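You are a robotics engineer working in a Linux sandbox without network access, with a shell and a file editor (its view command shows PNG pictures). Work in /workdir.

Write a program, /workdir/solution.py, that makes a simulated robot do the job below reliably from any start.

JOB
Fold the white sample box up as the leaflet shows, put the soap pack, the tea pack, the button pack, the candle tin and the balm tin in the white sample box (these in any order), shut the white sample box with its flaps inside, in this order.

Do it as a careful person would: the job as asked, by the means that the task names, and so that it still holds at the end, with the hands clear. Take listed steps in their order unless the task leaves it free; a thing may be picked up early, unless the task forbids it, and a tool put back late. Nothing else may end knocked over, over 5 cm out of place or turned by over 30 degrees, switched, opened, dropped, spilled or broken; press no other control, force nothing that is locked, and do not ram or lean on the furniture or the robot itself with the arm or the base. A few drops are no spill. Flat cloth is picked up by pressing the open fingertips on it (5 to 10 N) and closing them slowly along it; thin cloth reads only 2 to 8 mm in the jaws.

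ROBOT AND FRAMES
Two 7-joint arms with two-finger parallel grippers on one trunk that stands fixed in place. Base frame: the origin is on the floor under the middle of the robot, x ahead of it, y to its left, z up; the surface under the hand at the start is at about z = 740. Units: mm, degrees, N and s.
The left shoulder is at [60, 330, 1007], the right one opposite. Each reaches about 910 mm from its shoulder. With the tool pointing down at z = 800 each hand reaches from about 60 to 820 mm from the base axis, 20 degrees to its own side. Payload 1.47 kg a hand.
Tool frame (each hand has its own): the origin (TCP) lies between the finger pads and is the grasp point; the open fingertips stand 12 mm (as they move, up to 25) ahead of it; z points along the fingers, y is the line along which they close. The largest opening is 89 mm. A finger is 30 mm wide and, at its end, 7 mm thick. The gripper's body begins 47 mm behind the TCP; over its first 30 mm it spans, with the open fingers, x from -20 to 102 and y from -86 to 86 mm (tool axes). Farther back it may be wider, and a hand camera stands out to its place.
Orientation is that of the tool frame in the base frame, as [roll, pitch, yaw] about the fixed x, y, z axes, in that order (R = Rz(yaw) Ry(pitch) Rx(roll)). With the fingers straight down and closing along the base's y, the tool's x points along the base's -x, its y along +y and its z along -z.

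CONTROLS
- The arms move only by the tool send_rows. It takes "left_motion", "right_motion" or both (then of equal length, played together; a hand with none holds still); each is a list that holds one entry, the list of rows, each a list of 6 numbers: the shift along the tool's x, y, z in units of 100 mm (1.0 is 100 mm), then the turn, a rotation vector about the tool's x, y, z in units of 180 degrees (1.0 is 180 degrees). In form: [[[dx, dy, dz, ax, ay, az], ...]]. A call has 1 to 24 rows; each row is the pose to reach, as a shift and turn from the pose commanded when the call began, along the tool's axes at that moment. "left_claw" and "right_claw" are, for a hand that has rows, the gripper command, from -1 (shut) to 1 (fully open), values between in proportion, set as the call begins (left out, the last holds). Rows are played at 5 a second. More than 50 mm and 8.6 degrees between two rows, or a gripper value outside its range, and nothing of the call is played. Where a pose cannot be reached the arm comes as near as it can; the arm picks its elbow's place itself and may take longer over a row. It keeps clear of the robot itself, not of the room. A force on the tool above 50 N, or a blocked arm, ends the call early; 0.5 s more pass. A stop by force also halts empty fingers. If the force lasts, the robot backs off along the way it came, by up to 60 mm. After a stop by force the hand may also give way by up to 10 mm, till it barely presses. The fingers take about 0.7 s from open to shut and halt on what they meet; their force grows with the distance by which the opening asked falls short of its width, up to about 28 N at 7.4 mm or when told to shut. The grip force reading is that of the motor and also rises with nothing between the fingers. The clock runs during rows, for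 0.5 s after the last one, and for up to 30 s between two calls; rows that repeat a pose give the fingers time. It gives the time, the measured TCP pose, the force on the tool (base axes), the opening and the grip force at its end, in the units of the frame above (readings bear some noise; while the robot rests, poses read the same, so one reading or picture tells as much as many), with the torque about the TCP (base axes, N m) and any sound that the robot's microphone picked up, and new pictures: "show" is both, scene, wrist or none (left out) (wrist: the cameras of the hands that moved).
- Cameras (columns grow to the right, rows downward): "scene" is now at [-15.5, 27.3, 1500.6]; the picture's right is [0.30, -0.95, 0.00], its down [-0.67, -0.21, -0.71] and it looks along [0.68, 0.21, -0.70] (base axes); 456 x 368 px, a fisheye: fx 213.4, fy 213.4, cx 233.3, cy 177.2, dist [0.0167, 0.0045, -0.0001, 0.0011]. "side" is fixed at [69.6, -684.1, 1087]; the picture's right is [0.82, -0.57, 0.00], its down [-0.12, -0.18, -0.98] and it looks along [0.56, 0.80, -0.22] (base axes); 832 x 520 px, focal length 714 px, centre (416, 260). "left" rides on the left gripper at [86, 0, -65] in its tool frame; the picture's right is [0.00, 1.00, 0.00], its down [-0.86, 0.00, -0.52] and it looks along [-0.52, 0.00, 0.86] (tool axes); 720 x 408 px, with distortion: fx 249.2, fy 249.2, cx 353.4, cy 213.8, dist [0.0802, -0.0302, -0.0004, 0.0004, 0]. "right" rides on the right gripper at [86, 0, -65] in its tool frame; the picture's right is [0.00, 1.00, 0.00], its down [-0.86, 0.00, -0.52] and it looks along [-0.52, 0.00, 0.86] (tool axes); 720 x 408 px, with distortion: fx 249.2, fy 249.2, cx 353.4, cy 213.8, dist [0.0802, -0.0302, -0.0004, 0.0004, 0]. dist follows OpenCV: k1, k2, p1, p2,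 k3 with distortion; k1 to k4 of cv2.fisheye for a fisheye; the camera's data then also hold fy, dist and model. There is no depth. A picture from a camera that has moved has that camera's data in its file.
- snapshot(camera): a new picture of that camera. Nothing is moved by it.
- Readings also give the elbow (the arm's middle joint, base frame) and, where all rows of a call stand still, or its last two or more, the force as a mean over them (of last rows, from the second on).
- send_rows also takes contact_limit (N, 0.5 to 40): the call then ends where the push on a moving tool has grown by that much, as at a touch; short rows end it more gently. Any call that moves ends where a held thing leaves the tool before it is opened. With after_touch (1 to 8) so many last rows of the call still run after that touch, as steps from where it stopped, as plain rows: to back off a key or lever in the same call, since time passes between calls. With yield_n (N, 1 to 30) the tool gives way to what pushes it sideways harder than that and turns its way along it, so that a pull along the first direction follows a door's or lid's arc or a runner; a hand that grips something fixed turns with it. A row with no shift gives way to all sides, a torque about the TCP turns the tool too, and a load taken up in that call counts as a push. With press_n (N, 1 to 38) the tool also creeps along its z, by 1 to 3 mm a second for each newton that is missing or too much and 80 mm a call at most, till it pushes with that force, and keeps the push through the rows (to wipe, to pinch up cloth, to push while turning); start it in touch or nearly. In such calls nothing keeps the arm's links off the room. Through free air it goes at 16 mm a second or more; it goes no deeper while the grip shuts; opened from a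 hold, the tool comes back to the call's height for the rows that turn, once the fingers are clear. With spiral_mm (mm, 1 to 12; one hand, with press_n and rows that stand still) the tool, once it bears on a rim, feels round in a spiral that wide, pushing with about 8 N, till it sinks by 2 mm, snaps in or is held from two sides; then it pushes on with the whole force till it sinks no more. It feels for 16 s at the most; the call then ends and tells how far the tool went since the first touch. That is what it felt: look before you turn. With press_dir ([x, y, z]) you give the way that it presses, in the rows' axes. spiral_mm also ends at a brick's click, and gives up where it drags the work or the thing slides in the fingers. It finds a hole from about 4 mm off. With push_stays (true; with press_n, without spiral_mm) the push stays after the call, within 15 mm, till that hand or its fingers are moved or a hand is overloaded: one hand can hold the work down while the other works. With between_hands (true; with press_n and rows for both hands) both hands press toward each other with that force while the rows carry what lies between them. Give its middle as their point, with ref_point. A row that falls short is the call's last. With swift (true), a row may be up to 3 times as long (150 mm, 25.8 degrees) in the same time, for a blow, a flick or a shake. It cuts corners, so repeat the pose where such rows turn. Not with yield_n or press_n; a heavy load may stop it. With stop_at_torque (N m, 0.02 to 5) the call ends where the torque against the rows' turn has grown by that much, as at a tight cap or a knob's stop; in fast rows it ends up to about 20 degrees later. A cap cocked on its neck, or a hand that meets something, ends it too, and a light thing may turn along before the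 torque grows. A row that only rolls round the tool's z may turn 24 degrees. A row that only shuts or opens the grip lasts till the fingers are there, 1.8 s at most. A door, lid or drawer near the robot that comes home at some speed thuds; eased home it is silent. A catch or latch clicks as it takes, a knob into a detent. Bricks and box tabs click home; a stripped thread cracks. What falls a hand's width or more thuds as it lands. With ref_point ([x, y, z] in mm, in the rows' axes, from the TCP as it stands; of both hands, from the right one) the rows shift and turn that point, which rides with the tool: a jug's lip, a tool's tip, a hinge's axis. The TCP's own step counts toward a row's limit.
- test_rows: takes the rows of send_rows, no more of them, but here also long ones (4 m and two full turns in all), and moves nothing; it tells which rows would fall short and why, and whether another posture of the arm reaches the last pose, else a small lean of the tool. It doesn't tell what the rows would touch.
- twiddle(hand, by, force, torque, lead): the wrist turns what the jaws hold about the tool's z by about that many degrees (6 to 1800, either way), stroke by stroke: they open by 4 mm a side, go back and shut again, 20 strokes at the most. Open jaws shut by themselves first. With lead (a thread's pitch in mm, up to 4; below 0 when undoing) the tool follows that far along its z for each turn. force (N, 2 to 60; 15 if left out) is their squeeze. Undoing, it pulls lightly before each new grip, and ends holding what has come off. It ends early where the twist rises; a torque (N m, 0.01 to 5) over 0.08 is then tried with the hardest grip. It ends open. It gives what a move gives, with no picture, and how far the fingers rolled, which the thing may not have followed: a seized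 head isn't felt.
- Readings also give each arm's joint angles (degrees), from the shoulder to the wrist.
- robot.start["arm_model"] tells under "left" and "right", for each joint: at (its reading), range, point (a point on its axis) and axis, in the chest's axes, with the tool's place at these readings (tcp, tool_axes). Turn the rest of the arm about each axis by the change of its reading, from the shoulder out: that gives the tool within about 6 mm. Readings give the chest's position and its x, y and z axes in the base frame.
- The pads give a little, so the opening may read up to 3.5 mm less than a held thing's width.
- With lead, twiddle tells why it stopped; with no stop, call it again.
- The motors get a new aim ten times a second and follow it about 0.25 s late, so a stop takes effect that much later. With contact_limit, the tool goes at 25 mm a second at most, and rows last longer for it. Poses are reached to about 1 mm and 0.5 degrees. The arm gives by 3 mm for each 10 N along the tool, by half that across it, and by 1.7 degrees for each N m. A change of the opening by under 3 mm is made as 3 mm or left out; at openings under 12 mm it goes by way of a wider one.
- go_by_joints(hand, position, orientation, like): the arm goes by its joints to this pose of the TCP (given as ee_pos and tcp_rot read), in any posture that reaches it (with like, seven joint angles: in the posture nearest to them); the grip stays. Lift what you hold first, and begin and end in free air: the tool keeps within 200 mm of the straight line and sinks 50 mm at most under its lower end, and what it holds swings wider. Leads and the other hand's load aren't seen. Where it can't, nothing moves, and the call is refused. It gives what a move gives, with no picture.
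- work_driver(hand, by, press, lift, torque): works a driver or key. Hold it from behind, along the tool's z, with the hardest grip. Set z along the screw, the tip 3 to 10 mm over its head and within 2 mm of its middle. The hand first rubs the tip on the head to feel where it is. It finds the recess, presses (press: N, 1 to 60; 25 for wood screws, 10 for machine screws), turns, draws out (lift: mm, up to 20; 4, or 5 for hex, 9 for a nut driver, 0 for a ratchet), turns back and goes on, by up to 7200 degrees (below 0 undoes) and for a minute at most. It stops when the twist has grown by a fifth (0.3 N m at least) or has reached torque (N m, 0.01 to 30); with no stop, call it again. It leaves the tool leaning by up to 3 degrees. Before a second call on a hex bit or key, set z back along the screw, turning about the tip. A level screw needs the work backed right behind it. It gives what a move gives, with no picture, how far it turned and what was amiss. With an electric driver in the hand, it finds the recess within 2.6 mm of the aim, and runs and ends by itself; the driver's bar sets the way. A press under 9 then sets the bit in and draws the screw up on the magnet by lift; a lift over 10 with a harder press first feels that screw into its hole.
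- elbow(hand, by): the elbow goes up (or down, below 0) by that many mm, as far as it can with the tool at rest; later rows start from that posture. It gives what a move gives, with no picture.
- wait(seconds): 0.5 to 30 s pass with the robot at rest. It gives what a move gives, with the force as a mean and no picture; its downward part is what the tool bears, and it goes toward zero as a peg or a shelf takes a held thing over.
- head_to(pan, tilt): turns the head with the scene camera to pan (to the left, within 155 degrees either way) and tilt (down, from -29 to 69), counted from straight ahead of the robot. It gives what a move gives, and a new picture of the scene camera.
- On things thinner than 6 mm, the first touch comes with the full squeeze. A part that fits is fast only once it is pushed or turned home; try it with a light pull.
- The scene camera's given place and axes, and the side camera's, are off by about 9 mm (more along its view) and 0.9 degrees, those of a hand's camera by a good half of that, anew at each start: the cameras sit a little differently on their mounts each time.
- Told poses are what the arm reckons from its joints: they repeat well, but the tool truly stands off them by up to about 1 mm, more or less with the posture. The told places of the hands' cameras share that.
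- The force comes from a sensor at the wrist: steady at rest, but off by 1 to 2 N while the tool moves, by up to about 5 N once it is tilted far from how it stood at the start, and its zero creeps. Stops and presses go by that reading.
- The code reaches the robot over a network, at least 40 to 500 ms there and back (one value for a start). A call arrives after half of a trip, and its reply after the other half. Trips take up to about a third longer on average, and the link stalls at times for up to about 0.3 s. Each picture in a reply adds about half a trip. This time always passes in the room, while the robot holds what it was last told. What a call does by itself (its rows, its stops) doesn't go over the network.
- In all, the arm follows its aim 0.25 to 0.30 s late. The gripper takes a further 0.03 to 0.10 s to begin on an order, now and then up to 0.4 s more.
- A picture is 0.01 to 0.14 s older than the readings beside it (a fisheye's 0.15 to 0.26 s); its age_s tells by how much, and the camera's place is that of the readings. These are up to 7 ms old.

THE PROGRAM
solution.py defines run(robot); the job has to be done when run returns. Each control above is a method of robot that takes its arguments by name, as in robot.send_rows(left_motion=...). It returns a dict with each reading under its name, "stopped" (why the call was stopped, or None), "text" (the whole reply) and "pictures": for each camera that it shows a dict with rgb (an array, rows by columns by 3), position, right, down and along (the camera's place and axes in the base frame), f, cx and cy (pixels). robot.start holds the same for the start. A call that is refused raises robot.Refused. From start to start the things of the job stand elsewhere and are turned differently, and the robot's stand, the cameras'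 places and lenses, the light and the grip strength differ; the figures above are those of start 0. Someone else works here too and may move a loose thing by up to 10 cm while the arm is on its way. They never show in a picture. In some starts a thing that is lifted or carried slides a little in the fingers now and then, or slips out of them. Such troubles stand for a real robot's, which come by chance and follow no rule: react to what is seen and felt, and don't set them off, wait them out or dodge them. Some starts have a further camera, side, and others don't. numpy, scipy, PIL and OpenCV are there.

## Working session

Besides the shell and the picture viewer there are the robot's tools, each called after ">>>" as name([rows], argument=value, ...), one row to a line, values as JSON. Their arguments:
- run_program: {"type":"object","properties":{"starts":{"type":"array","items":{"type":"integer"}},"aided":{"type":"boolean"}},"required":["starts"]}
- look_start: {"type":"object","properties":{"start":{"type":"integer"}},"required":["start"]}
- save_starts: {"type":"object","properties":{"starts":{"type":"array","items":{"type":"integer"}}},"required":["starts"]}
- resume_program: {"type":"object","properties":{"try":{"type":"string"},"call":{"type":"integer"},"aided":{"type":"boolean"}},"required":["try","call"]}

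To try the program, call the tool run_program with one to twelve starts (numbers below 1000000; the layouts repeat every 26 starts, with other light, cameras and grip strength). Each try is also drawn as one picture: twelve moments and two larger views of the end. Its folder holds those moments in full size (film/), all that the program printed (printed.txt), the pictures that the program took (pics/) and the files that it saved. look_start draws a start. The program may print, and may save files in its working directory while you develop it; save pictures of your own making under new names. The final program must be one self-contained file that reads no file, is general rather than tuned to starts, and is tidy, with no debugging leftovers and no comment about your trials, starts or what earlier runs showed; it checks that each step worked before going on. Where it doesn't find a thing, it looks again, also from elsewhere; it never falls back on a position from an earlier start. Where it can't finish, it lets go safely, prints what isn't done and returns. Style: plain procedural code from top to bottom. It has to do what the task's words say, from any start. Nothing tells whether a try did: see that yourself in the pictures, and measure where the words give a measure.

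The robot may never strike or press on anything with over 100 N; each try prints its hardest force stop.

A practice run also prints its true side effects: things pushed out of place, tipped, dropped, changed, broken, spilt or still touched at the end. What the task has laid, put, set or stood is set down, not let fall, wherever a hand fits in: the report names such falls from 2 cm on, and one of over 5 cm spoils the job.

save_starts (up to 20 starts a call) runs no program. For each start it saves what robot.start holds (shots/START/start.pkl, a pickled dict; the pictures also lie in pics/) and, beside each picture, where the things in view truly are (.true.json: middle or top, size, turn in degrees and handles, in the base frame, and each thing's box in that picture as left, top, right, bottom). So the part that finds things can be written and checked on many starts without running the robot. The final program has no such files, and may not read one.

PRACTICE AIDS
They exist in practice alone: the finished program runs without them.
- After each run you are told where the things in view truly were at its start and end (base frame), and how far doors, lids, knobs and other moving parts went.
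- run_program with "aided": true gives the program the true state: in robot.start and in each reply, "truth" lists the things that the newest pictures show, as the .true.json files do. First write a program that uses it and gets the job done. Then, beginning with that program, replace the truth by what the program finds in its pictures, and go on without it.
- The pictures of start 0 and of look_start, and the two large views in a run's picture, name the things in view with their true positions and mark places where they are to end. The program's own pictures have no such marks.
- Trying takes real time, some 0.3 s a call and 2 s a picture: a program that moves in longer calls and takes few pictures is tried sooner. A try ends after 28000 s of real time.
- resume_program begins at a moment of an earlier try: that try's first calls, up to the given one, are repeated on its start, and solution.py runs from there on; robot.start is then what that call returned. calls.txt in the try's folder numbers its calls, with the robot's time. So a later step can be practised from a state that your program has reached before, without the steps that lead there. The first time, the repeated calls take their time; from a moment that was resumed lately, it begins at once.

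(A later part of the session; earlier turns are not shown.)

```bash
cd /workdir/src; cat b_see.py d_things.py
```

```text
# ---------------------------------------------------------------- pictures

def project(pic, points, correction=None):
    """Pixels of base-frame points. The correction is the camera's true shift and turn in its own axes."""
    correction = S['mount'][pic['camera']] if correction is None else correction
    axes = np.array([pic['right'], pic['down'], pic['along']], float).T
    seen = (np.asarray(points, float) - pic['position']) @ axes - correction[:3]
    seen = seen @ Rotation.from_rotvec(np.radians(correction[3:])).as_matrix()
    x, y, z = seen[..., 0], seen[..., 1], seen[..., 2]
    k = list(pic.get('dist', [])) + [0.0] * 5
    if pic.get('model') == 'fisheye':
        radius = np.hypot(x, y) + 1e-9
        t = np.arctan2(radius, z)
        t = t * (1 + k[0] * t ** 2 + k[1] * t ** 4 + k[2] * t ** 6 + k[3] * t ** 8)
        u, v = x / radius * t, y / radius * t
    else:
        u, v = x / np.maximum(z, 1), y / np.maximum(z, 1)
        r2 = np.minimum(u * u + v * v, 3)
        gain = 1 + k[0] * r2 + k[1] * r2 ** 2 + k[4] * r2 ** 3
        u, v = (u * gain + 2 * k[2] * u * v + k[3] * (r2 + 2 * u * u),
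                v * gain + 2 * k[3] * u * v + k[2] * (r2 + 2 * v * v))
    pixels = np.stack([pic['cx'] + pic['f'] * u, pic['cy'] + pic.get('fy', pic['f']) * v], -1)
    return np.clip(pixels, -5000, 5000)


def sample(image, pixels):
    """The image's values at an array of pixels; zero outside it."""
    grid = np.asarray(pixels, np.float32)
    rows = grid if grid.ndim == 3 else grid[None]
    values = cv2.remap(image, rows[..., 0].copy(), rows[..., 1].copy(), cv2.INTER_LINEAR)
    return values if grid.ndim == 3 else values[0]


def sorted_colours(pic, camera):
    """The picture with maps of its tint, of the green table and of white card added."""
    rgb = cv2.GaussianBlur(np.asarray(pic['rgb'], np.float32), (0, 0), 0.9) + 2
    logs = np.log(rgb)
    tint, light = logs[..., [0, 2]] - logs[..., 1:2], logs[..., 1]
    green = (tint[..., 0] < -0.18) & (np.abs(tint[..., 1] + 0.08) < 0.13) & (light > 3)
    table_tint = np.median(tint[green], axis=0) if green.mean() > 0.02 else np.array([-0.31, -0.08])
    light = light - (np.median(light[green]) if green.mean() > 0.02 else 4.2)
    tint = tint - table_tint
    table = (np.linalg.norm(tint, axis=-1) < 0.13) & (light > -0.9)
    card = (np.linalg.norm(tint - CARD_TINT, axis=-1) < 0.13) & (light > -0.6)
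    whiteness = rgb[..., 0] - np.exp(table_tint[0]) * rgb[..., 1]
    return dict(pic, camera=camera, position=np.array(pic['position'], float), tint=tint, light=light,
                table=table.astype(np.float32), card=card.astype(np.float32),
                whiteness=whiteness.astype(np.float32))


def table_grid(step):
    xs, ys = np.arange(100, 1000, step), np.arange(-750, 800, step)
    return np.stack(np.meshgrid(xs, ys, [S['table']], indexing='ij'), -1)[:, :, 0]


def box_mask(pic, where, folds):
    frames = panel_frames(folds)
    mask = np.zeros(pic['table'].shape, np.uint8)
    for name in PANELS:
        corners = np.vstack([panel_corners(name, frames, height) for height in (0, CARD)])
        pixels = project(pic, placed(corners, where))
        cv2.fillConvexPoly(mask, cv2.convexHull(np.round(pixels * 8).astype(np.int32)), 1, shift=3)
    return mask.astype(np.float32)


def box_edges(pic, where, folds, names, reach):
    """Where the picture shows the named panels' outline against the table, within reach pixels.

    Gives the outline's points in the box frame, the pixels found for them, the outline's normals in the
    picture, and the number of points whose edge is not hidden by something else.
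    """
    frames = panel_frames(folds)
    eye = about(UP, -where[2]) @ (pic['position'] - placed([0, 0, 0], where))
    points, alongs, middles = [], [], []
    for name in names:
        corners, face = panel_corners(name, frames), frames[name][0] @ UP
        middle = corners.mean(axis=0)
        for a, b in zip(corners, np.roll(corners, 1, axis=0)):
            length = np.linalg.norm(b - a)
            along = (b - a) / length
            outward = np.cross(along, face) * np.sign(np.cross(along, face) @ (a - middle))
            for s in np.arange(4, length - 3, 4):
                point = a + along * s
                points.append(point - face * CARD / 2 * np.sign((eye - point) @ face * ((eye - point) @ outward)))
                alongs.append(along)
                middles.append(middle)
    points = np.array(points)
    pixels, ahead, inside = (project(pic, placed(p, where)) for p in (points, points + alongs, middles))
    normals = (ahead - pixels)[:, ::-1] * [1, -1]
    normals /= np.linalg.norm(normals, axis=1, keepdims=True) + 1e-9
    normals *= np.sign(np.sum(normals * (pixels - inside), axis=1, keepdims=True))
    mask = box_mask(pic, where, folds)
    height, width = mask.shape
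    free = np.all([sample(mask, pixels + normals * d) < 0.3 for d in (2.5, 5)], axis=0)
    free &= np.all((pixels > 6) & (pixels < [width - 7, height - 7]), axis=1)
    if not free.any():
        return np.zeros((0, 3)), np.zeros((0, 2)), np.zeros((0, 2)), 0
    points, pixels, normals = points[free], pixels[free], normals[free]
    steps = np.arange(-reach - 3, reach + 3.1, 0.5)
    lines = pixels[:, None] + normals[:, None] * steps[None, :, None]
    white, table, card = (sample(pic[key], lines) for key in ('whiteness', 'table', 'card'))
    drop = white[:, 4:-8] - white[:, 8:-4]
    drop = np.maximum(drop, 0) * (card[:, :-12] > 0.5) * (table[:, 12:] > 0.5)
    peak = np.argmax(drop, axis=1)[:, None]
    weights = np.maximum(drop - 0.5 * drop.max(axis=1, keepdims=True), 0)
    weights *= np.abs(np.arange(drop.shape[1]) - peak) <= 4
    found = weights.sum(axis=1) > 0
    offsets = (weights @ steps[6:-6])[found] / weights.sum(axis=1)[found]
    in_view = np.mean(table + card, axis=1) > 0.7
    return points[found], pixels[found] + normals[found] * offsets[:, None], normals[found], int(np.sum(in_view | found))


def softened(misses, scale):
    """Misses scaled down so that outliers count for little in a sum of squares."""
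    return np.sign(misses) * scale * np.sqrt(np.log1p((misses / scale) ** 2))


def fit_box(pics, where, folds, names, cameras=(), reaches=(14, 6, 3)):
    """Refine the box's place, and the mounts of the named cameras. Also gives the share of edges that fit."""
    where = np.array(where, float)
    for reach in reaches:
        edges = [box_edges(pic, where, folds, names, reach) for pic in pics]
        if sum(len(edge[0]) for edge in edges) < 25:
            return where, 0.0

        def misses(values):
            mounts = dict(S['mount'], **{c: values[3 + 6 * i:9 + 6 * i] for i, c in enumerate(cameras)})
            off = np.concatenate([
                np.sum((project(pic, placed(points, values), mounts[pic['camera']]) - pixels) * normals, axis=1)
                for pic, (points, pixels, normals, _) in zip(pics, edges)])
            priors = [mounts[c] / [4, 4, 4, 0.5, 0.5, 0.5] for c in cameras]
            return np.concatenate([softened(off, reach / 4), *priors, (values[:3] - where) * 0.02])

        fit = least_squares(misses, np.concatenate([where] + [S['mount'][c] for c in cameras]), max_nfev=25)
        where = fit.x[:3]
        for i, camera in enumerate(cameras):
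            S['mount'][camera] = fit.x[3 + 6 * i:9 + 6 * i]
    count = sum(len(edge[0]) for edge in edges)
    return where, float(np.sum(np.abs(fit.fun[:count]) < softened(2.8, reach / 4)) / sum(edge[3] for edge in edges))


def search_box(pics, folds, yaws):
    """The box's rough place, from its footprint among the white patches on the table."""
    step = 6
    grid = table_grid(step) + UP * CARD
    card, table = (np.max([sample(pic[key], project(pic, grid)) for pic in pics], axis=0) for key in ('card', 'table'))
    card = np.where(table > 0.5, 0, card)
    card, table = (np.pad(image, 40).astype(np.float32) for image in (card, table))
    frames = panel_frames(folds)
    best = (-np.inf, None)
    for yaw in yaws:
        shape = np.zeros((121, 121), np.uint8)
        for name in PANELS:
            corners = panel_corners(name, frames) @ about(UP, yaw).T
            cv2.fillConvexPoly(shape, np.round(corners[:, 1::-1] / step + 60).astype(np.int32), 1)
        ring = (cv2.dilate(shape, np.ones((9, 9), np.uint8)) - shape).astype(np.float32)
        score = (cv2.matchTemplate(card - 3 * table, shape.astype(np.float32), cv2.TM_CCORR)
                 + cv2.matchTemplate(2 * table - card, ring, cv2.TM_CCORR))
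        i, j = np.unravel_index(np.argmax(score), score.shape)
        if score[i, j] > best[0]:
            best = (score[i, j], (grid[0, 0, 0] + (i + 20) * step, grid[0, 0, 1] + (j + 20) * step, yaw))
    return np.array(best[1], float)


def seen_fold(pics, name, angles):
    """The one of these angles of a panel that best explains the pictures; the first where they tell nothing."""
    scores = np.zeros(len(angles))
    scores[0] = 150
    ground = table_grid(10)
    ground = ground[(ground[..., 0] > S['near'] + 15) & (ground[..., 0] < 700) & (np.abs(ground[..., 1]) < 480)]
    for pic in pics:
        ahead = ground[(ground - pic['position']) @ pic['along'] > 0.55 * np.linalg.norm(ground - pic['position'], axis=1)]
        on_table = cv2.fillConvexPoly(np.zeros_like(pic['card']), cv2.convexHull(np.int32(project(pic, ahead))), 1)
        evidence = pic['card'] * on_table - pic['table'] * (pic['card'] == 0)
        scores += [np.sum(box_mask(pic, S['box'], {**S['folds'], name: angle}) * evidence) for angle in angles]
    trace('  seen', name, scores - scores.max())  #T
    return angles[int(np.argmax(scores))]


def is_tin(name):
    return name.endswith('tin')


def thing_corners(name):
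    length, width, height = THINGS[name]['size']
    if length == width:
        ring = np.array([toward(a)[:2] for a in range(0, 360, 15)]) * width / 2
    else:
        ring = np.array([(-1, -1), (1, -1), (1, 1), (-1, 1)]) * [length / 2, width / 2]
    return np.array([(x, y, z) for z in (0, height) for x, y in ring])


def thing_patches(pic, name, grid):
    """The outlines, in cells of the grid, of the patches that have the thing's colour; the largest first."""
    pixels = project(pic, grid)
    tint, light = sample(pic['tint'], pixels), sample(pic['light'], pixels)
    own = np.array(THINGS[name]['tint'])
    depth = tint @ own / (own @ own)
    alike = np.linalg.norm(tint - depth[..., None] * own, axis=-1) < 0.1 + 0.2 * depth * np.linalg.norm(own)
    background = in_tray(grid) * (own @ CARD_TINT) / (own @ own)
    contrast = (depth - background) / (1 - background)
    mask = (light > -1.3) & alike & (contrast > 0.52)
    if is_tin(name):
        # Glare on the glossy lid makes its colour pale, but leaves the hue.
        hue = (own - CARD_TINT) / np.linalg.norm(own - CARD_TINT)
        mask |= (light > -0.2) & ((tint - CARD_TINT) @ hue > 0.12) & (np.abs((tint - CARD_TINT) @ [hue[1], -hue[0]]) < 0.07)
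    mask = cv2.morphologyEx(mask.astype(np.uint8), cv2.MORPH_OPEN, np.ones((2, 2), np.uint8))
    patches = []
    for outline in cv2.findContours(mask, cv2.RETR_EXTERNAL, cv2.CHAIN_APPROX_NONE)[0]:
        if len(outline) > 15:
            inside = cv2.drawContours(np.zeros_like(mask), [outline], 0, 1, -1) & mask
            fullest = np.percentile(np.maximum(depth, contrast)[inside > 0], 90)
            if (0.62 if is_tin(name) else 0.72) < fullest < (1.3 if name == 'soap pack' else 2):
                patches.append(outline)
    return sorted(patches, key=cv2.contourArea, reverse=True)


def fit_thing(pic, name, near):
    """The place of a thing near a point, and the share of its outline that fits."""
    length, width, height = THINGS[name]['size']
    lift = CARD * in_tray([near[0], near[1], 0])
    top = S['table'] + lift + height
    cells = np.arange(-80, 80, 0.8)
    grid = np.stack(np.meshgrid(near[0] + cells, near[1] + cells, [top], indexing='ij'), -1)[:, :, 0]
    patches = thing_patches(pic, name, grid)
    if not patches or cv2.contourArea(cv2.convexHull(patches[0])) * 0.64 < 0.3 * length * width:
        return None, 0.0
    rim = grid[patches[0][:, 0, 1], patches[0][:, 0, 0]]
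    middle = (rim.max(axis=0) + rim.min(axis=0)) / 2
    slack = max(2.5, 2 * np.linalg.norm(middle - pic['position']) / pic['f'])
    beyond = rim + 2 * slack * (rim - middle) / np.linalg.norm(rim - middle, axis=1, keepdims=True)
    rim = rim[sample(pic['table'] + pic['card'], project(pic, beyond)) > 0.5][::3, :2]
    if len(rim) < 12:
        return None, 0.0

    def outline(where):
        rays = placed(thing_corners(name) + UP * lift, where) - pic['position']
        flat = (pic['position'] + rays * ((top - pic['position'][2]) / rays[:, 2:]))[:, :2]
        return flat[cv2.convexHull(np.float32(flat), returnPoints=False)[:, 0]]

    def misses(where):
        corners = outline(where)
        normals = (np.roll(corners, -1, axis=0) - corners)[:, ::-1] * [1, -1]
        normals /= np.linalg.norm(normals, axis=1, keepdims=True)
        return np.max(rim @ normals.T - np.sum(corners * normals, axis=1), axis=1)

    fits = [least_squares(misses, [middle[0], middle[1], yaw], loss='cauchy', f_scale=1.5, max_nfev=25)
            for yaw in ([0] if length == width else range(0, 180, 30))]
    fit = min(fits, key=lambda f: f.cost)
    whole = cv2.arcLength(np.float32(outline(fit.x)), True) / 2.65
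    return fit.x, min(1.0, np.sum(np.abs(fit.fun) < slack) / whole)


def find_thing(pics, name):
    """The place of a thing that lies on the table or in the box, from the picture that shows it best; or None."""
    length, width, height = THINGS[name]['size']
    grid = table_grid(3) + UP * height
    best = (0.0, None)
    for pic in pics:
        patches = [p for p in thing_patches(pic, name, grid)
                   if 0.25 < cv2.contourArea(cv2.convexHull(p)) * 9 / (length * width) < 3]
        for patch in patches[:3]:
            near = grid[patch[:, 0, 1], patch[:, 0, 0]].mean(axis=0)
            where, share = fit_thing(pic, name, near)
            score = share / np.linalg.norm(near - pic['position'])
            if share > 0.4 and score > best[0]:
                best = (score, where)
    return best[1]


# ---------------------------------------------------------------- looking round

def stand_by(hand):
    """Raise a hand to its own side of the table, from where its camera sees all of it."""
    side = 1 if hand == L else -1
    travel(hand, tool((520, 50 + 350 * side, 260), 90 * side, frame=BASE))


def feel_table():
    """Touch a bare spot of the table to learn its height."""
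    grid = table_grid(6)
    bare = np.max([sample(pic['table'], project(pic, grid)) for pic in look(R, 'scene')], axis=0) > 0.5
    room = np.minimum(cv2.distanceTransform(bare.astype(np.uint8), cv2.DIST_L2, 3) * 6, 90)
    score = room * 10 - np.linalg.norm(grid[..., :2] - [480, -330], axis=-1)
    spot = grid[np.unravel_index(np.argmax(score), score.shape)]
    move(R, tool((spot[0], spot[1], 25), -90, frame=BASE), jaws=0)
    if not touch_down(R, 50):
        raise Trouble('the table is not where it should be')
    S['table'] += fingertip(R)[2]
    stand_by(R)


def survey_table(pics):
    """Find the table's near edge, its right edge, and what stands at its back."""
    grid = table_grid(6)
    xs, ys = grid[:, 0, 0], grid[0, :, 1]
    bare = np.max([sample(pic['table'], project(pic, grid)) for pic in pics], axis=0) > 0.5
    S['near'] = xs[np.argmax(bare[:, np.abs(ys) < 420].mean(axis=1) > 0.35)]
    S['right'] = ys[np.argmax(bare[(xs > 350) & (xs < 700)].mean(axis=0) > 0.5)]
    seen = np.max([sample(np.maximum(pic['table'], box_mask(pic, S['box'], {})), project(pic, grid)) for pic in pics], 0)
    taken = cv2.morphologyEx((seen < 0.5).astype(np.uint8), cv2.MORPH_OPEN, np.ones((15, 15), np.uint8))
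    taken[xs < 550] = 0
    S['room'] = cv2.distanceTransform(1 - taken, cv2.DIST_L2, 3) * 6


def room_at(points):
    """How far points are from whatever stands at the back of the table."""
    return sample(S['room'], (points[..., ::-1] - [-750, 100]) / 6)


def measure_box(*cameras):
    """Measure the box's place by its flat and firm panels; look for it from above if it is not there."""
    frames = panel_frames(S['folds'])
    names = [name for name in PANELS if frames[name][0][2, 2] > 0.999 or name in S['firm']]
    yaws = range(-40, 41, 4) if S['folds'] else range(-180, 180, 4)
    pics = look(*cameras)
    where, share = fit_box(pics, S['box'], S['folds'], names)
    if share < 0.6:
        trace('lost', where, share)  #T
        where, share = fit_box(pics, search_box(pics, S['folds'], yaws), S['folds'], names, reaches=(14, 10, 6, 3))
    if share < 0.6:
        stand_by(R)
        stand_by(L)
        pics = look(L, R)
        rough = search_box(pics + look('scene'), S['folds'], yaws)
        where, share = fit_box(pics, rough, S['folds'], names, reaches=(14, 10, 6, 3))
    trace_box(where, share)  #T
    if share < 0.35:
        raise Trouble('the box is not to be seen')
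    S['box'] = np.array([where[0], where[1], wrapped(where[2])])
    return pics


def locate(name):
    """Look for a thing from the side, then with the other cameras, then from over the table."""
    stand_by(R)
    where = find_thing(look(R), name)
    if where is None:
        where = find_thing(look(L, 'scene'), name)
    for x, y, heading in ((640, -150, -90), (420, -420, 0), (560, -20, -45), (420, -200, -90), (560, -380, -90)):
        if where is None:
            travel(R, tool((x, y, 300), heading, frame=BASE))
            where = find_thing(look(R, 'scene'), name)
    if where is None:
        raise Trouble(f'the {name} is not to be seen')
    S['things'][name] = where


def survey_things(pics):
    for name in THINGS:
        where = find_thing(pics, name)
        if where is None:
            locate(name)
        else:
            S['things'][name] = where
        trace_thing(name, S['things'][name], 1)  #T


# ---------------------------------------------------------------- handling the things

def grasp_pose(where, heading, lean, width, lift=0.0):
    """The pose in which the jaws hold a thing of this width that stands lift above the table at where."""
    point = np.array([where[0], where[1], 5 + lift]) - toward(heading) * (15 - lean / 5)
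    return tool(point, heading, -lean, tip=np.add(open_tip(width), (-15, 0, 0)), frame=BASE)


def drawn_back(pose, distance, height=0):
    return pose[0] - pose[1][:, 2] * distance + UP * height, pose[1]


def choose_grasp(name, wanted=None):
    """The merit, hand, heading, lean and width of the grasp that takes a thing with most room for the fingers.

    With a wanted heading, the right hand takes the thing across its width and as near to that heading as it can.
    """
    where = S['things'][name]
    length, width, _ = THINGS[name]['size']
    others = [placed(thing_corners(other), at) for other, at in S['things'].items() if other != name]
    if S['firm']:
        others += [placed([(sx * x, sy * y, 0) for x, y in wall], S['box']) for sx, sy in ((1, 1), (-1, -1))
                   for wall in (((77, -80), (95, -80), (95, 80), (77, 80)), ((-90, 62), (90, 62), (90, 85), (-90, 85)))]
    others = [cv2.convexHull(np.float32(other[:, :2])) for other in others]
    choices = []
    for hand in (R, L) if wanted is None else (R,):
        distance, ahead = np.linalg.norm(where[:2] - shoulder(hand)[:2]), bearing(hand, where)
        for turn in range(0, 360, 15 if length == width else 90 if wanted is None else 180):
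            off = wrapped(where[2] + turn - ahead)
            heading, across = ahead + off, length if turn % 180 else width
            fingers = [where[:2] + (toward(heading) * a + toward(heading + 90) * b * (across / 2 + 24))[:2]
                       for a in (-15, 0, 15) for b in (-1, 1)]
            room = min(-cv2.pointPolygonTest(other, tuple(finger), True) for finger in fingers for other in others)
            awkward = abs(off if wanted is None else heading - wanted) / 10 + across - width + 60 * (hand == L)
            for lean in (0, 15, 30, 40, 50):
                gain = 275 * toward(lean)[1] * toward(off)[0] - 135 * (1 - toward(lean)[0]) + lean / 2
                if abs(off) <= (125 if lean == 0 else 60) and distance < 712 + gain:
                    choices.append((6 * min(room, 10) - lean - awkward, hand, heading, lean, across))
    for merit, hand, heading, lean, across in sorted(choices, reverse=True)[:30]:
        pose = grasp_pose(where[:2] + toward(bearing(hand, where))[:2] * 6, heading, lean, across)
        if posture(hand, drawn_back(pose, 80, 50)) is not None and posture(hand, pose) is not None:
            return merit, hand, heading, lean, across
    return -np.inf, None, 0, 0, 0


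def hover_over(name, wanted):
    """Bring a hand over a thing and measure it from there. Gives the hand, heading, lean and width to take it with."""
    for _ in range(3):
        _, hand, heading, lean, width = choose_grasp(name, wanted)
        if hand is None:
            raise Trouble(f'the {name} lies out of reach')
        was = S['things'][name]
        pose = grasp_pose(was, heading, lean, width)
        travel(hand, drawn_back(pose, 80, 50))
        move(hand, drawn_back(pose, 70), jaws=width + (14 if in_tray(was) else 25))
        where, share = fit_thing(look(hand)[0], name, was)
        trace_thing(name, where, share, hand, heading, lean, width)  #T
        if share < 0.3:
            break
        S['things'][name] = where
        turned = 0 if is_tin(name) else wrapped(where[2] - was[2], 180)
        if np.linalg.norm(where[:2] - was[:2]) < 30 and abs(turned) < 25:
            return hand, heading + turned, lean, width
        if hand == L:
            stand_by(L)
    return None


def pick_up(name, wanted=None):
    """Take a thing and lift it a little. Gives the hand, heading, lean and width of the grasp; None if it missed."""
    grasp = hover_over(name, wanted)
    if grasp:
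        hand, heading, lean, width = grasp
        where = S['things'][name]
        pose = grasp_pose(where, heading, lean, width, CARD * in_tray(where))
        move(hand, drawn_back(pose, 50), drawn_back(pose, 22))
        if not move(hand, pose, step=4, contact_limit=4):
            set_jaws(hand, 0)
            trace('held', opening(hand))  #T
            if abs(opening(hand) - width + 1) < 4 and not move(hand, grasp_pose(where, heading, lean, width, 30)):
                return grasp
            set_jaws(hand, width + 14)
        rise(hand, 80)
    return None


def still_held(hand, width):
    return abs(opening(hand) - width + 1) < 6


def set_down(hand, pose, width):
    """Lower what is held from just over a pose till it stands, and let go."""
    height = np.inf
    for limit in (2, 3, 3):
        move(hand, shifted(pose, -8 * UP), contact_limit=limit)
        was, height = height, reading(hand)[0][2] - pose[0][2]
        if height < 3 or was - height < 2:
            break
    trace('  set down', height, force(hand))  #T
    set_jaws(hand, width + 7)


def free_spot(hand, name):
    """A place for a thing, clear of the others, off the ground that folding needs and near the right arm."""
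    xs, ys = ((400, 500, 600, 690), (-300, -400)) if hand == R else ((560, 640), (-110, -30, 50))
    others = [at[:2] for other, at in S['things'].items() if other != name]
    spots = [np.array([x + dx, max(y, S['right'] + 55)]) for x in xs for y in ys for dx in (0, -30)]
    outline = cv2.convexHull(np.float32(placed(FLAT, S['box'])[:, :2]))

    def merit(spot):
        room = min(np.linalg.norm(spot - other) for other in others)
        return 10 * min(room, 60 - cv2.pointPolygonTest(outline, tuple(map(float, spot)), True), 98) + spot[0] / 10

    return max(spots, key=merit)


def in_the_way(name):
    where = S['things'][name]
    return where[1] > -270 or not 300 < np.linalg.norm(where[:2] - shoulder(R)[:2]) < 690


def set_aside(name):
    """Try to move a thing to a free spot. Where that fails, look where it lies now."""
    grasp = pick_up(name)
    if grasp:
        hand, heading, lean, width = grasp
        was, spot = S['things'][name], free_spot(hand, name)
        swing = bearing(hand, spot) - bearing(hand, was)
        poses = [grasp_pose(spot, heading + swing, lean, width, lift) for lift in (30, 10, 0)]
        if not move(hand, *poses[:2], step=30) and still_held(hand, width):
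            set_down(hand, poses[2], width)
            S['things'][name] = np.array([spot[0], spot[1], was[2] + swing])
            rise(hand, 80)
            if hand == L:
                stand_by(L)
            return
    stand_by(L)
    locate(name)


def clear_the_ground():
    """Set the five things aside, where the right hand can take them from straight above."""
    for _ in range(20):
        if not any(map(in_the_way, THINGS)):
            travel(R, tool((560, -370, 260), -90, frame=BASE))
            survey_things(look(R))
            if not any(map(in_the_way, THINGS)):
                return
        set_aside(max(filter(in_the_way, THINGS), key=lambda name: choose_grasp(name)[0]))
    raise Trouble('the things could not be set aside')
```

```bash
cd /workdir/src; cat e_fold.py
```

```text
# ---------------------------------------------------------------- bringing the blank to the work place

def drag_blank(shift):
    """Slide the blank by a shift in the base frame, with a fingertip on its middle."""
    middle = placed(BALANCE, S['box'])[:2]
    length = np.linalg.norm(shift)
    hover(L, tool((*middle, 100), -90, frame=BASE))
    move(L, tool((*middle, 9), -90, frame=BASE), jaws=0)
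    touch_down(L, 12)
    lean_on(L, 12, -UP)
    position, turn = aim(L)
    stroke = np.r_[shift, 0] * (min(length, 170) * 1.1 + 6) / length
    press(L, [(position + stroke, turn)], 12, -UP, step=9)
    S['box'] = S['box'] + stroke / 1.15


def plan_pushes(where, angle, margin):
    """The ways to turn a blank at where by pushing an end sideways: the finger's path, the turns, the end place."""
    way = np.sign(angle)
    outline = placed(FLAT, where)
    for x, y in ((-83 * way, -160), (128 * way, 218), (72 * way, 296)):
        pivot = placed((0, BALANCE[1] - 170 ** 2 / (y - BALANCE[1]), 0), where)
        start = placed((x + 23 * np.sign(x), y, 0), where)
        turns = np.linspace(0, angle + way * np.degrees(8 / np.linalg.norm(start - pivot)), 7)
        points = np.vstack([start, placed(BALANCE, where), placed((0, 0, 0), where), outline]) - pivot
        swept = np.array([pivot + points @ about(UP, a).T for a in turns])[..., :2]
        path, reach = swept[:, 0], np.linalg.norm(swept[:, 0] - shoulder(L)[:2], axis=1)
        room = min(path[:, 0].min() - S['near'] - 25, room_at(path).min() - 70, reach.min() - 290, 705 - reach.max(),
                   swept[:, 1, 0].min() - S['near'] - 90, room_at(swept).min() - 10,
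                   swept[..., 0].min() - 130, swept[..., 1].min() + 255)
        if room > margin:
            yield path, turns, np.r_[swept[-1, 2], where[2] + angle]


def push_round(path, turns):
    ahead = bearing(L, path[3])
    heading = ahead + wrapped(S['box'][2] + turns[3] - ahead, 180) - turns[3]
    hover(L, tool((*path[0], 100), heading, frame=BASE))
    move(L, tool((*path[0], 6), heading, frame=BASE), jaws=0)
    touch_down(L, 12)
    offset = aim(L)[0] - tool((*path[0], 0), heading, frame=BASE)[0]
    poses = [tool(np.r_[point, 0] + offset, heading + a, frame=BASE) for point, a in zip(path, turns)]
    press(L, poses[1:], 3, -UP, step=15)


def turn_blank(goal):
    """Turn the blank toward straight, or first slide it to where there is room for that. Tells whether it turned."""
    shifts = [(0, 0)] + [(x, y) for x in range(-200, 201, 25) for y in range(-240, 241, 40)]
    plans = []
    for angle in {np.clip(-S['box'][2], -most, most) for most in (50, 25)}:
        for shift in shifts:
            for path, turns, end in plan_pushes(S['box'] + [*shift, 0], angle, 15 * any(shift)):
                cost = 150 * any(shift) + np.hypot(*shift) + np.linalg.norm(end[:2] - goal) / 2 - 8 * abs(angle)
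                plans.append((cost, shift, path, turns, end))
    if not plans:
        raise Trouble('there is no room to turn the blank')
    _, shift, path, turns, end = min(plans, key=lambda plan: plan[0])
    if any(shift):
        drag_blank(shift)
    else:
        push_round(path, turns)
        S['box'] = end
    return not any(shift)


def bring_blank():
    """Bring the blank in front of the robot, its lid to the left, where both hands reach it."""
    stand_by(R)
    goal = np.array([S['work'], 25.0])
    turned = True
    for _ in range(16):
        if abs(S['box'][2]) > (7 if turned else 3):
            turned = turn_blank(goal)
        elif np.linalg.norm(goal - S['box'][:2]) > 20:
            drag_blank(goal - S['box'][:2])
        else:
            return
        rise(L, 60)
        middle = placed(BALANCE, S['box'])
        hover(L, tool((min(middle[0] + 20, 620), middle[1] - 50, 220), -90, frame=BASE))
        measure_box(L)
    raise Trouble('the blank could not be brought within reach of both hands')


def calibrate():
    """Look at the flat blank from three sides with each hand, to learn how the cameras sit on them."""
    for _ in range(3):
        pics = []
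        for hand, views in ((L, ((0, 180, 130, -120), (40, -40, 200, -30), (30, 230, 110, 60))),
                            (R, ((0, -60, 130, 120), (40, 110, 200, 30), (30, -130, 110, -60)))):
            for *point, heading in views:
                hover(hand, tool(point, heading))
                pics += look(hand)
            stand_by(hand)
        where, share = fit_box(pics, S['box'], {}, list(PANELS), cameras=(L, R), reaches=(25, 14, 6, 3, 3))
        trace_box(where, share)  #T
        trace('mounts', S['mount'][L], S['mount'][R])  #T
        if share > 0.85:
            S['box'] = where
            return
        S['mount'].update({L: np.zeros(6), R: np.zeros(6)})
        measure_box(L, R)
        bring_blank()
    raise Trouble('the blank could not be measured')


# ---------------------------------------------------------------- folding

def on_panel(name, radius, angle, lean=0):
    """The pose in which the fingertips' edge bears on the back of a panel folded up by angle."""
    _, hinge, out, _ = PANELS[name]
    cos, sin = np.cos(np.radians(angle)), np.sin(np.radians(angle))
    point = np.array([*hinge, CARD / 2]) + toward(out) * (radius * cos + CARD / 2 * sin) + UP * (radius * sin - CARD / 2 * cos)
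    return tool(point, out, lean, TOE)


def beside(name, distance, height):
    """The pose in which the fingertips' edge stands that far out from a panel's hinge."""
    _, hinge, out, _ = PANELS[name]
    return tool(np.array([*hinge, height]) + toward(out) * distance, out, tip=TOE)


def catch_edge(hand, name, length, newtons):
    """Set the fingertips on the table and against the edge of a flat panel."""
    move(hand, beside(name, length + 4, 4), step=20)
    touch_down(hand, 10)
    lean_on(hand, newtons, -toward(PANELS[name][2]), 6)


def lift_edge(hand, name, radius, newtons):
    """Bend up the edge that the fingertips bear against, by their friction on it."""
    inward, start = -toward(PANELS[name][2]), aim(hand)
    press(hand, [shifted(start, inward * radius * (1 - np.cos(a)) + UP * (2 + radius * np.sin(a)))
                 for a in np.radians(np.arange(4, 53, 4))], newtons, inward)


def crease(name, worker, holder, hold_at, lean_to, length, overfold, rest):
    """Raise a short panel by its edge while the other hand pins the card, and fold it past upright so that it stays."""
    def holding(height):
        return tool((*hold_at, height), PANELS[name][2] + 180, 18 / abs(toward(lean_to)[1]), lean_to=lean_to)

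    for attempt in range(3):
        if S['folds'].get(name) == rest:
            return
        move_hands({holder: [holding(85), holding(9)], worker: [beside(name, length + 16, z) for z in (85, 30)]},
                   step=30, jaws=0)
        pin(holder, 32)
        if S['folds'].get(name, 0) > 20:
            move(worker, beside(name, length + 4, 12))
        else:
            catch_edge(worker, name, length, 14 + 2 * attempt)
            lift_edge(worker, name, length, 14 + 2 * attempt)
        trace_hands('lifted', worker, holder)  #T
        S['box'][:2] = placed([*(fingertip(holder)[:2] - hold_at), 0], S['box'])[:2]
        move(worker, *[on_panel(name, length - 11, a) for a in np.linspace(75, overfold, 12)])
        far_enough = make_good(worker, on_panel(name, length - 11, overfold))
        trace_hands('over', worker, holder, snap=holder)  #T
        act('wait', seconds=9)
        move(worker, *[on_panel(name, length - 11, a) for a in np.linspace(overfold - 10, 60, 10)])
        move_hands({holder: [holding(95)], worker: [beside(name, 70, 95)]}, step=30)
        S['folds'][name] = rest
        S['folds'][name] = min(seen_fold(measure_box(worker, holder), name, [rest, 30, 0]), rest if far_enough else 70)
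    if S['folds'][name] != rest:
        raise Trouble('a panel would not fold up')


def fold_sides():
    travel(L, tool((-120, 0, 140), 180))
    travel(R, tool((120, 0, 140), 0))
    measure_box(L, R)
    for sx, worker, holder in ((1, R, L), (-1, L, R)):
        crease(('side', sx), worker, holder, (-58 * sx, 0), 90 * sx, 53.3, 147, 87)
        S['folds'].update({('ear', sx, sy): -12 for sy in (-1, 1)})


def stand_off():
    """Hold the hands over the two ends of the tray, from where their cameras see all of it."""
    move_hands({L: [tool((0, 130, 100), 90)], R: [tool((0, -130, 100), -90)]}, jaws=0)


def fold_ear(sx, sy):
    """Sweep an ear inward, well past square, while the other hand pins the box's floor.

    The sweep begins low and with the hand leaning away, or the side would tip in and dig the ear into the card.
    """
    worker, holder = (L, R) if sy > 0 else (R, L)
    name = 'ear', sx, sy

    def sweeping(angle, lift=0):
        cos, sin = np.cos(np.radians(angle)), np.sin(np.radians(angle))
        radius, lean, height = (np.interp(angle, [40, 80], ends) for ends in ((56, 40), (20, 0), (7.5, 16)))
        point = sx * (88.5 - radius * sin + 15.5 * cos), sy * (73.2 + radius * cos + 15.5 * sin), height + lift
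        return tool(point, 90 * sy, lean, lean_to=90 - 90 * sx)

    def holding(height):
        return tool((-50 * sx, -35 * sy, height), -90 * sy)

    for attempt in range(3):
        stand_off()
        move_hands({holder: [holding(80), holding(7)], worker: [sweeping(-50, 75), sweeping(-50, 55)]}, step=30)
        pin(holder, 20)
        stuck = (move(worker, sweeping(-50), contact_limit=4)
                 or move(worker, *[sweeping(a) for a in np.linspace(-35, 152, 18)], contact_limit=9 + 3 * attempt))
        trace_hands('ear', worker, holder)  #T
        if not stuck:
            act('wait', seconds=6)
            move(worker, *[sweeping(a) for a in np.linspace(140, 65, 7)])
        rise(worker, 70)
        rise(holder, 70)
        stand_off()
        S['folds'][name] = 90
        if seen_fold(measure_box(L, R), name, [90, 20, 0, -20]) == 90 and not stuck:
            return
        S['folds'][name] = 0
    raise Trouble('an ear would not fold in')


def fold_ears():
    move(R, tool((120, -100, 130), -45), tool((60, -200, 130), -90))
    travel(L, tool((0, 150, 140), 90))
    for sx, sy in ((1, 1), (-1, 1), (-1, -1), (1, -1)):
        if S['folds']['ear', sx, sy] != 90:
            fold_ear(sx, sy)


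def square_sides():
    """Nudge both sides upright, so that the ears lie low enough for the front wall to roll over them."""
    def both(x, height):
        return {L: tool((-x, 0, height), 90), R: tool((x, 0, height), -90)}

    for way, step in (([both(130, 95), both(130, 35)], 40), ([both(97, 35)] * 10, 6), ([both(112, 35), both(130, 95)], 30)):
        move_hands({hand: [poses[hand] for poses in way] for hand in (L, R)}, step=step)
    stand_off()
    measure_box(L, R)


def scoop_front():
    """Get the fingertips under the front wall: lift its edge, then push in so that it climbs up them."""
    move(R, beside('front', 122, 30))
    catch_edge(R, 'front', 112, 12)
    trace_hands('caught', R, L, snap=R)  #T
    lift_edge(R, 'front', 53, 14)
    trace_hands('edge', R, L, snap=R)  #T
    for y, height, lean in ((-164, 45, 0), (-158, 45, 0), (-150, 43, 0), (-146, 43, 10), (-146, 46, 20), (-144, 50, 30)):
        move(R, tool((0, y, height), -90, lean, TOE), step=4)
        trace_hands('plough', R, L, snap=R)  #T


def raise_front():
    """Raise the front wall and bend its top over the ears. Tells whether that worked."""
    scoop_front()
    move(R, *[on_panel('front', radius, angle, 30) for angle, radius in ((45, 87), (55, 91), (70, 94), (90, 94))], step=8)
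    trace_hands('up', R, L, snap=R)  #T
    move(R, *[tool((0, -76.5 + 44 * np.sin(a) - 1.3 * np.cos(a), 54.5 + 44 * np.cos(a) + 1.3 * np.sin(a)), -90,
                   28 - 15 * a, TOE) for a in np.radians([30, 60, 80, 88])], step=6)
    trace_hands('bent', R, L, snap=R)  #T
    bent = act('wait', seconds=6)['right_force'][2] > 2
    move(R, tool((0, -50, 85), -90, tip=TOE), tool((0, -90, 95), -90, tip=TOE), tool((0, -140, 85), -90, tip=TOE), step=15)
    return bent


def roll_front():
    """Push the inner wall over and down with one finger and close on it, while the other backs the front wall.

    The hand leans so that the load bends that finger the way it is stiff. Tells whether the wall went down.
    """
    def straddling(y, height, width, lean):
        return tool((0, y, height), 0, lean, np.add(open_tip(width), (0, -width / 2, 0)), lean_to=-90)

    first, last = (66, 66) if S['folds'].get('inner') else (82, 76)
    move(R, straddling(-150, 82, 56, 34), jaws=56)
    move(R, *[straddling(y, height, 56, 34) for y, height in ((-140, first), (-72, first), (-37, last))], step=8)
    for y, height, width, lean in ((-32, 62, 53, 24), (-31, 50, 50, 18), (-34, 39, 46, 14), (-40, 29, 40, 8),
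                                   (-49, 21, 30, 3), (-58, 19, 21, 0)):
        for _ in range(2):
            if not move(R, straddling(y, height, width, lean), jaws=width, step=4):
                break
        trace_hands('roll %.0f' % opening(R), R, snap=R)  #T
        if np.linalg.norm(force(R)) > 20:
            return False
    S['folds'].update(rim=56, inner=55)
    return opening(R) < 29 and force(R)[2] < 8


def on_front_wall(height):
    return tool((0, -73.2, height), 0)


def pinch_front():
    """Pinch the inner wall to the front wall. Its tabs drag on the floor: lifting the tray a little frees them."""
    for _ in range(4):
        move(R, on_front_wall(22), jaws=min(opening(R) + 10, 31))
        if move(R, on_front_wall(10), contact_limit=8):
            return False
        set_jaws(R, 0)
        for height in (10, 14, 18, 22, 26):
            if opening(R) > 12:
                move(R, *[on_front_wall(height)] * 6)
                trace_hands('drawn %.1f' % opening(R), R, snap=R)  #T
        move(R, on_front_wall(10), step=4)
        trace_hands('pinched %.1f' % opening(R), R, snap=R)  #T
        if opening(R) < 12:
            return opening(R) > 6
        set_jaws(R, opening(R) + 6)
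    return False


def lock_front():
    """Pinch the front wall, and press on its top till both tabs click into the floor."""
    for _ in range(3):
        if not pinch_front():
            return False
        set_jaws(R, 22)
        rise(R, 75)
        move(R, on_front_wall(66), jaws=0)
        if not move(R, on_front_wall(50), contact_limit=2):
            return False
        trace_hands('top', R)  #T
        pin(R, 30)
        trace_hands('pressed %d' % S['clicks'], R, snap=R)  #T
        rise(R, 75)
        if S['clicks'] >= 2:
            return True
        move(R, on_front_wall(62), jaws=31)
    return False


def fold_front():
    for _ in range(4):
        move_hands({L: [tool((0, 45, z), 90, 20, HEEL) for z in (90, 7)], R: [beside('front', 125, z) for z in (90, 85)]},
                   step=30, jaws=0)
        pin(L, 28)
        S['clicks'] = 0
        if not S['folds'].get('front') and raise_front():
            S['folds'].update(front=50, rim=40)
        rolled = S['folds'].get('front') and roll_front()
        move(L, tool((0, 45, 70), 90, 20, HEEL), tool((0, 200, 120), 90), step=25)
        if rolled and lock_front():
            break
        set_jaws(R, 60)
        rise(R, 110)
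        hover(R, tool((0, -200, 130), -90))
        measure_box(L, R)
    else:
        raise Trouble('the front wall would not roll over and lock')
    S['folds'].update({'front': 90, 'rim': 84, 'inner': 96, ('side', -1): 89, ('side', 1): 89})
    S['firm'] = ['front', ('side', -1), ('side', 1)]
    move(R, tool((60, -150, 120), -20))
    measure_box(R, L)


def shift_tray(where):
    """Slide the tray by its front wall."""
    for _ in range(3):
        move(R, on_front_wall(90), on_front_wall(62), jaws=35)
        if not move(R, on_front_wall(15), contact_limit=4):
            set_jaws(R, 0)
            S['box'] = np.array(where, float)
            move(R, on_front_wall(15), step=20)
            set_jaws(R, 25)
        rise(R, 90)
        move_hands({R: [tool((80, -60, 120), 0)], L: [tool((0, 260, 130), 90)]}, jaws=0)
        measure_box(R, L)
        if np.all(np.abs(S['box'] - where) < [10, 10, 3]):
            return
    raise Trouble('the tray could not be moved')


def fold_lid_flaps():
    travel(L, tool((-140, 215, 140), 180))
    crease(('wing', -1), L, R, (52, 215), -56, 46, 148, 88)
    crease(('wing', 1), R, L, (-52, 215), 90, 46, 148, 88)
    move(R, tool((80, 100, 130), -45), tool((0, -50, 130), -90))
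    travel(L, tool((0, 330, 140), 90))
    crease('flap', L, R, (0, 155), -90, 46.3, 140, 84)


def look_into_box():
    """Measure the tray's place from over its front wall, from where the camera also sees what lies in it."""
    for _ in range(2):
        hover(R, tool((0, -20, 150), -90))
        set_jaws(R, 0)
        pics = measure_box(R)
        if np.linalg.norm(fingertip(R) - (0, -20, 150)) < 25:
            break
    return pics


def push_back_wall(angles):
    move(L, *[on_panel('back', 175, a, 35) for a in angles], step=15)


def raise_back():
    """Lift the lid by its flap, then push it and the back wall upright from behind."""
    hinge = np.array([0, 76.5, CARD / 2])

    def on_flap(angle, out=0):
        point = np.array([0, 275.5, 26]) + out * toward(90) * 0.1 + out * UP
        return tool(hinge + about((1, 0, 0), angle) @ (point - hinge), 0, 6 - angle, lean_to=90)

    for _ in range(3):
        move(R, tool((0, -65, 90), -90, 20, HEEL), tool((0, -35, 7), -90, 20, HEEL), step=30)
        pin(R, 10)
        move(L, on_flap(0, 70), on_flap(0, 28), jaws=40)
        move(L, on_flap(0), contact_limit=4)
        set_jaws(L, 0)
        move(L, *[on_flap(a) for a in np.linspace(5, 56, 12)])
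        trace_hands('lifted %.1f' % opening(L), L, R)  #T
        act('wait', seconds=4)
        move(L, *[on_flap(a) for a in (49, 42, 34, 26)])
        set_jaws(L, 40)
        move(L, on_flap(26, 55), tool((0, 290, 180), 45), tool((0, 310, 150), 90, 35, TOE), jaws=40)
        S['folds']['back'] = seen_fold(look(L, R), 'back', [16, 25, 8, 0])
        trace('back', S['folds']['back'])  #T
        if S['folds']['back'] > 8:
            break
    else:
        raise Trouble('the lid would not lift')
    move(L, tool((0, 295, 25), 90, 35, TOE), tool((0, 255, 25), 90, 35, TOE), jaws=0)
    push_back_wall(np.linspace(10, 94, 15))
    trace_hands('upright', L, R)  #T
    act('wait', seconds=8)
    push_back_wall(np.linspace(85, 30, 8))
    move_hands({L: [tool((0, 320, 130), 90, 20, TOE)], R: [tool((0, -65, 90), -90, 20, HEEL)]})
    move(L, tool((0, 340, 200), 90))
    S['folds']['back'] = 42
    pics = look_into_box()
    S['folds']['back'] = seen_fold(pics, 'back', [42, 36, 48, 54, 30, 20, 10])
    trace('back', S['folds']['back'])  #T
    if S['folds']['back'] < 30:
        raise Trouble('the back wall would not stand up')
```

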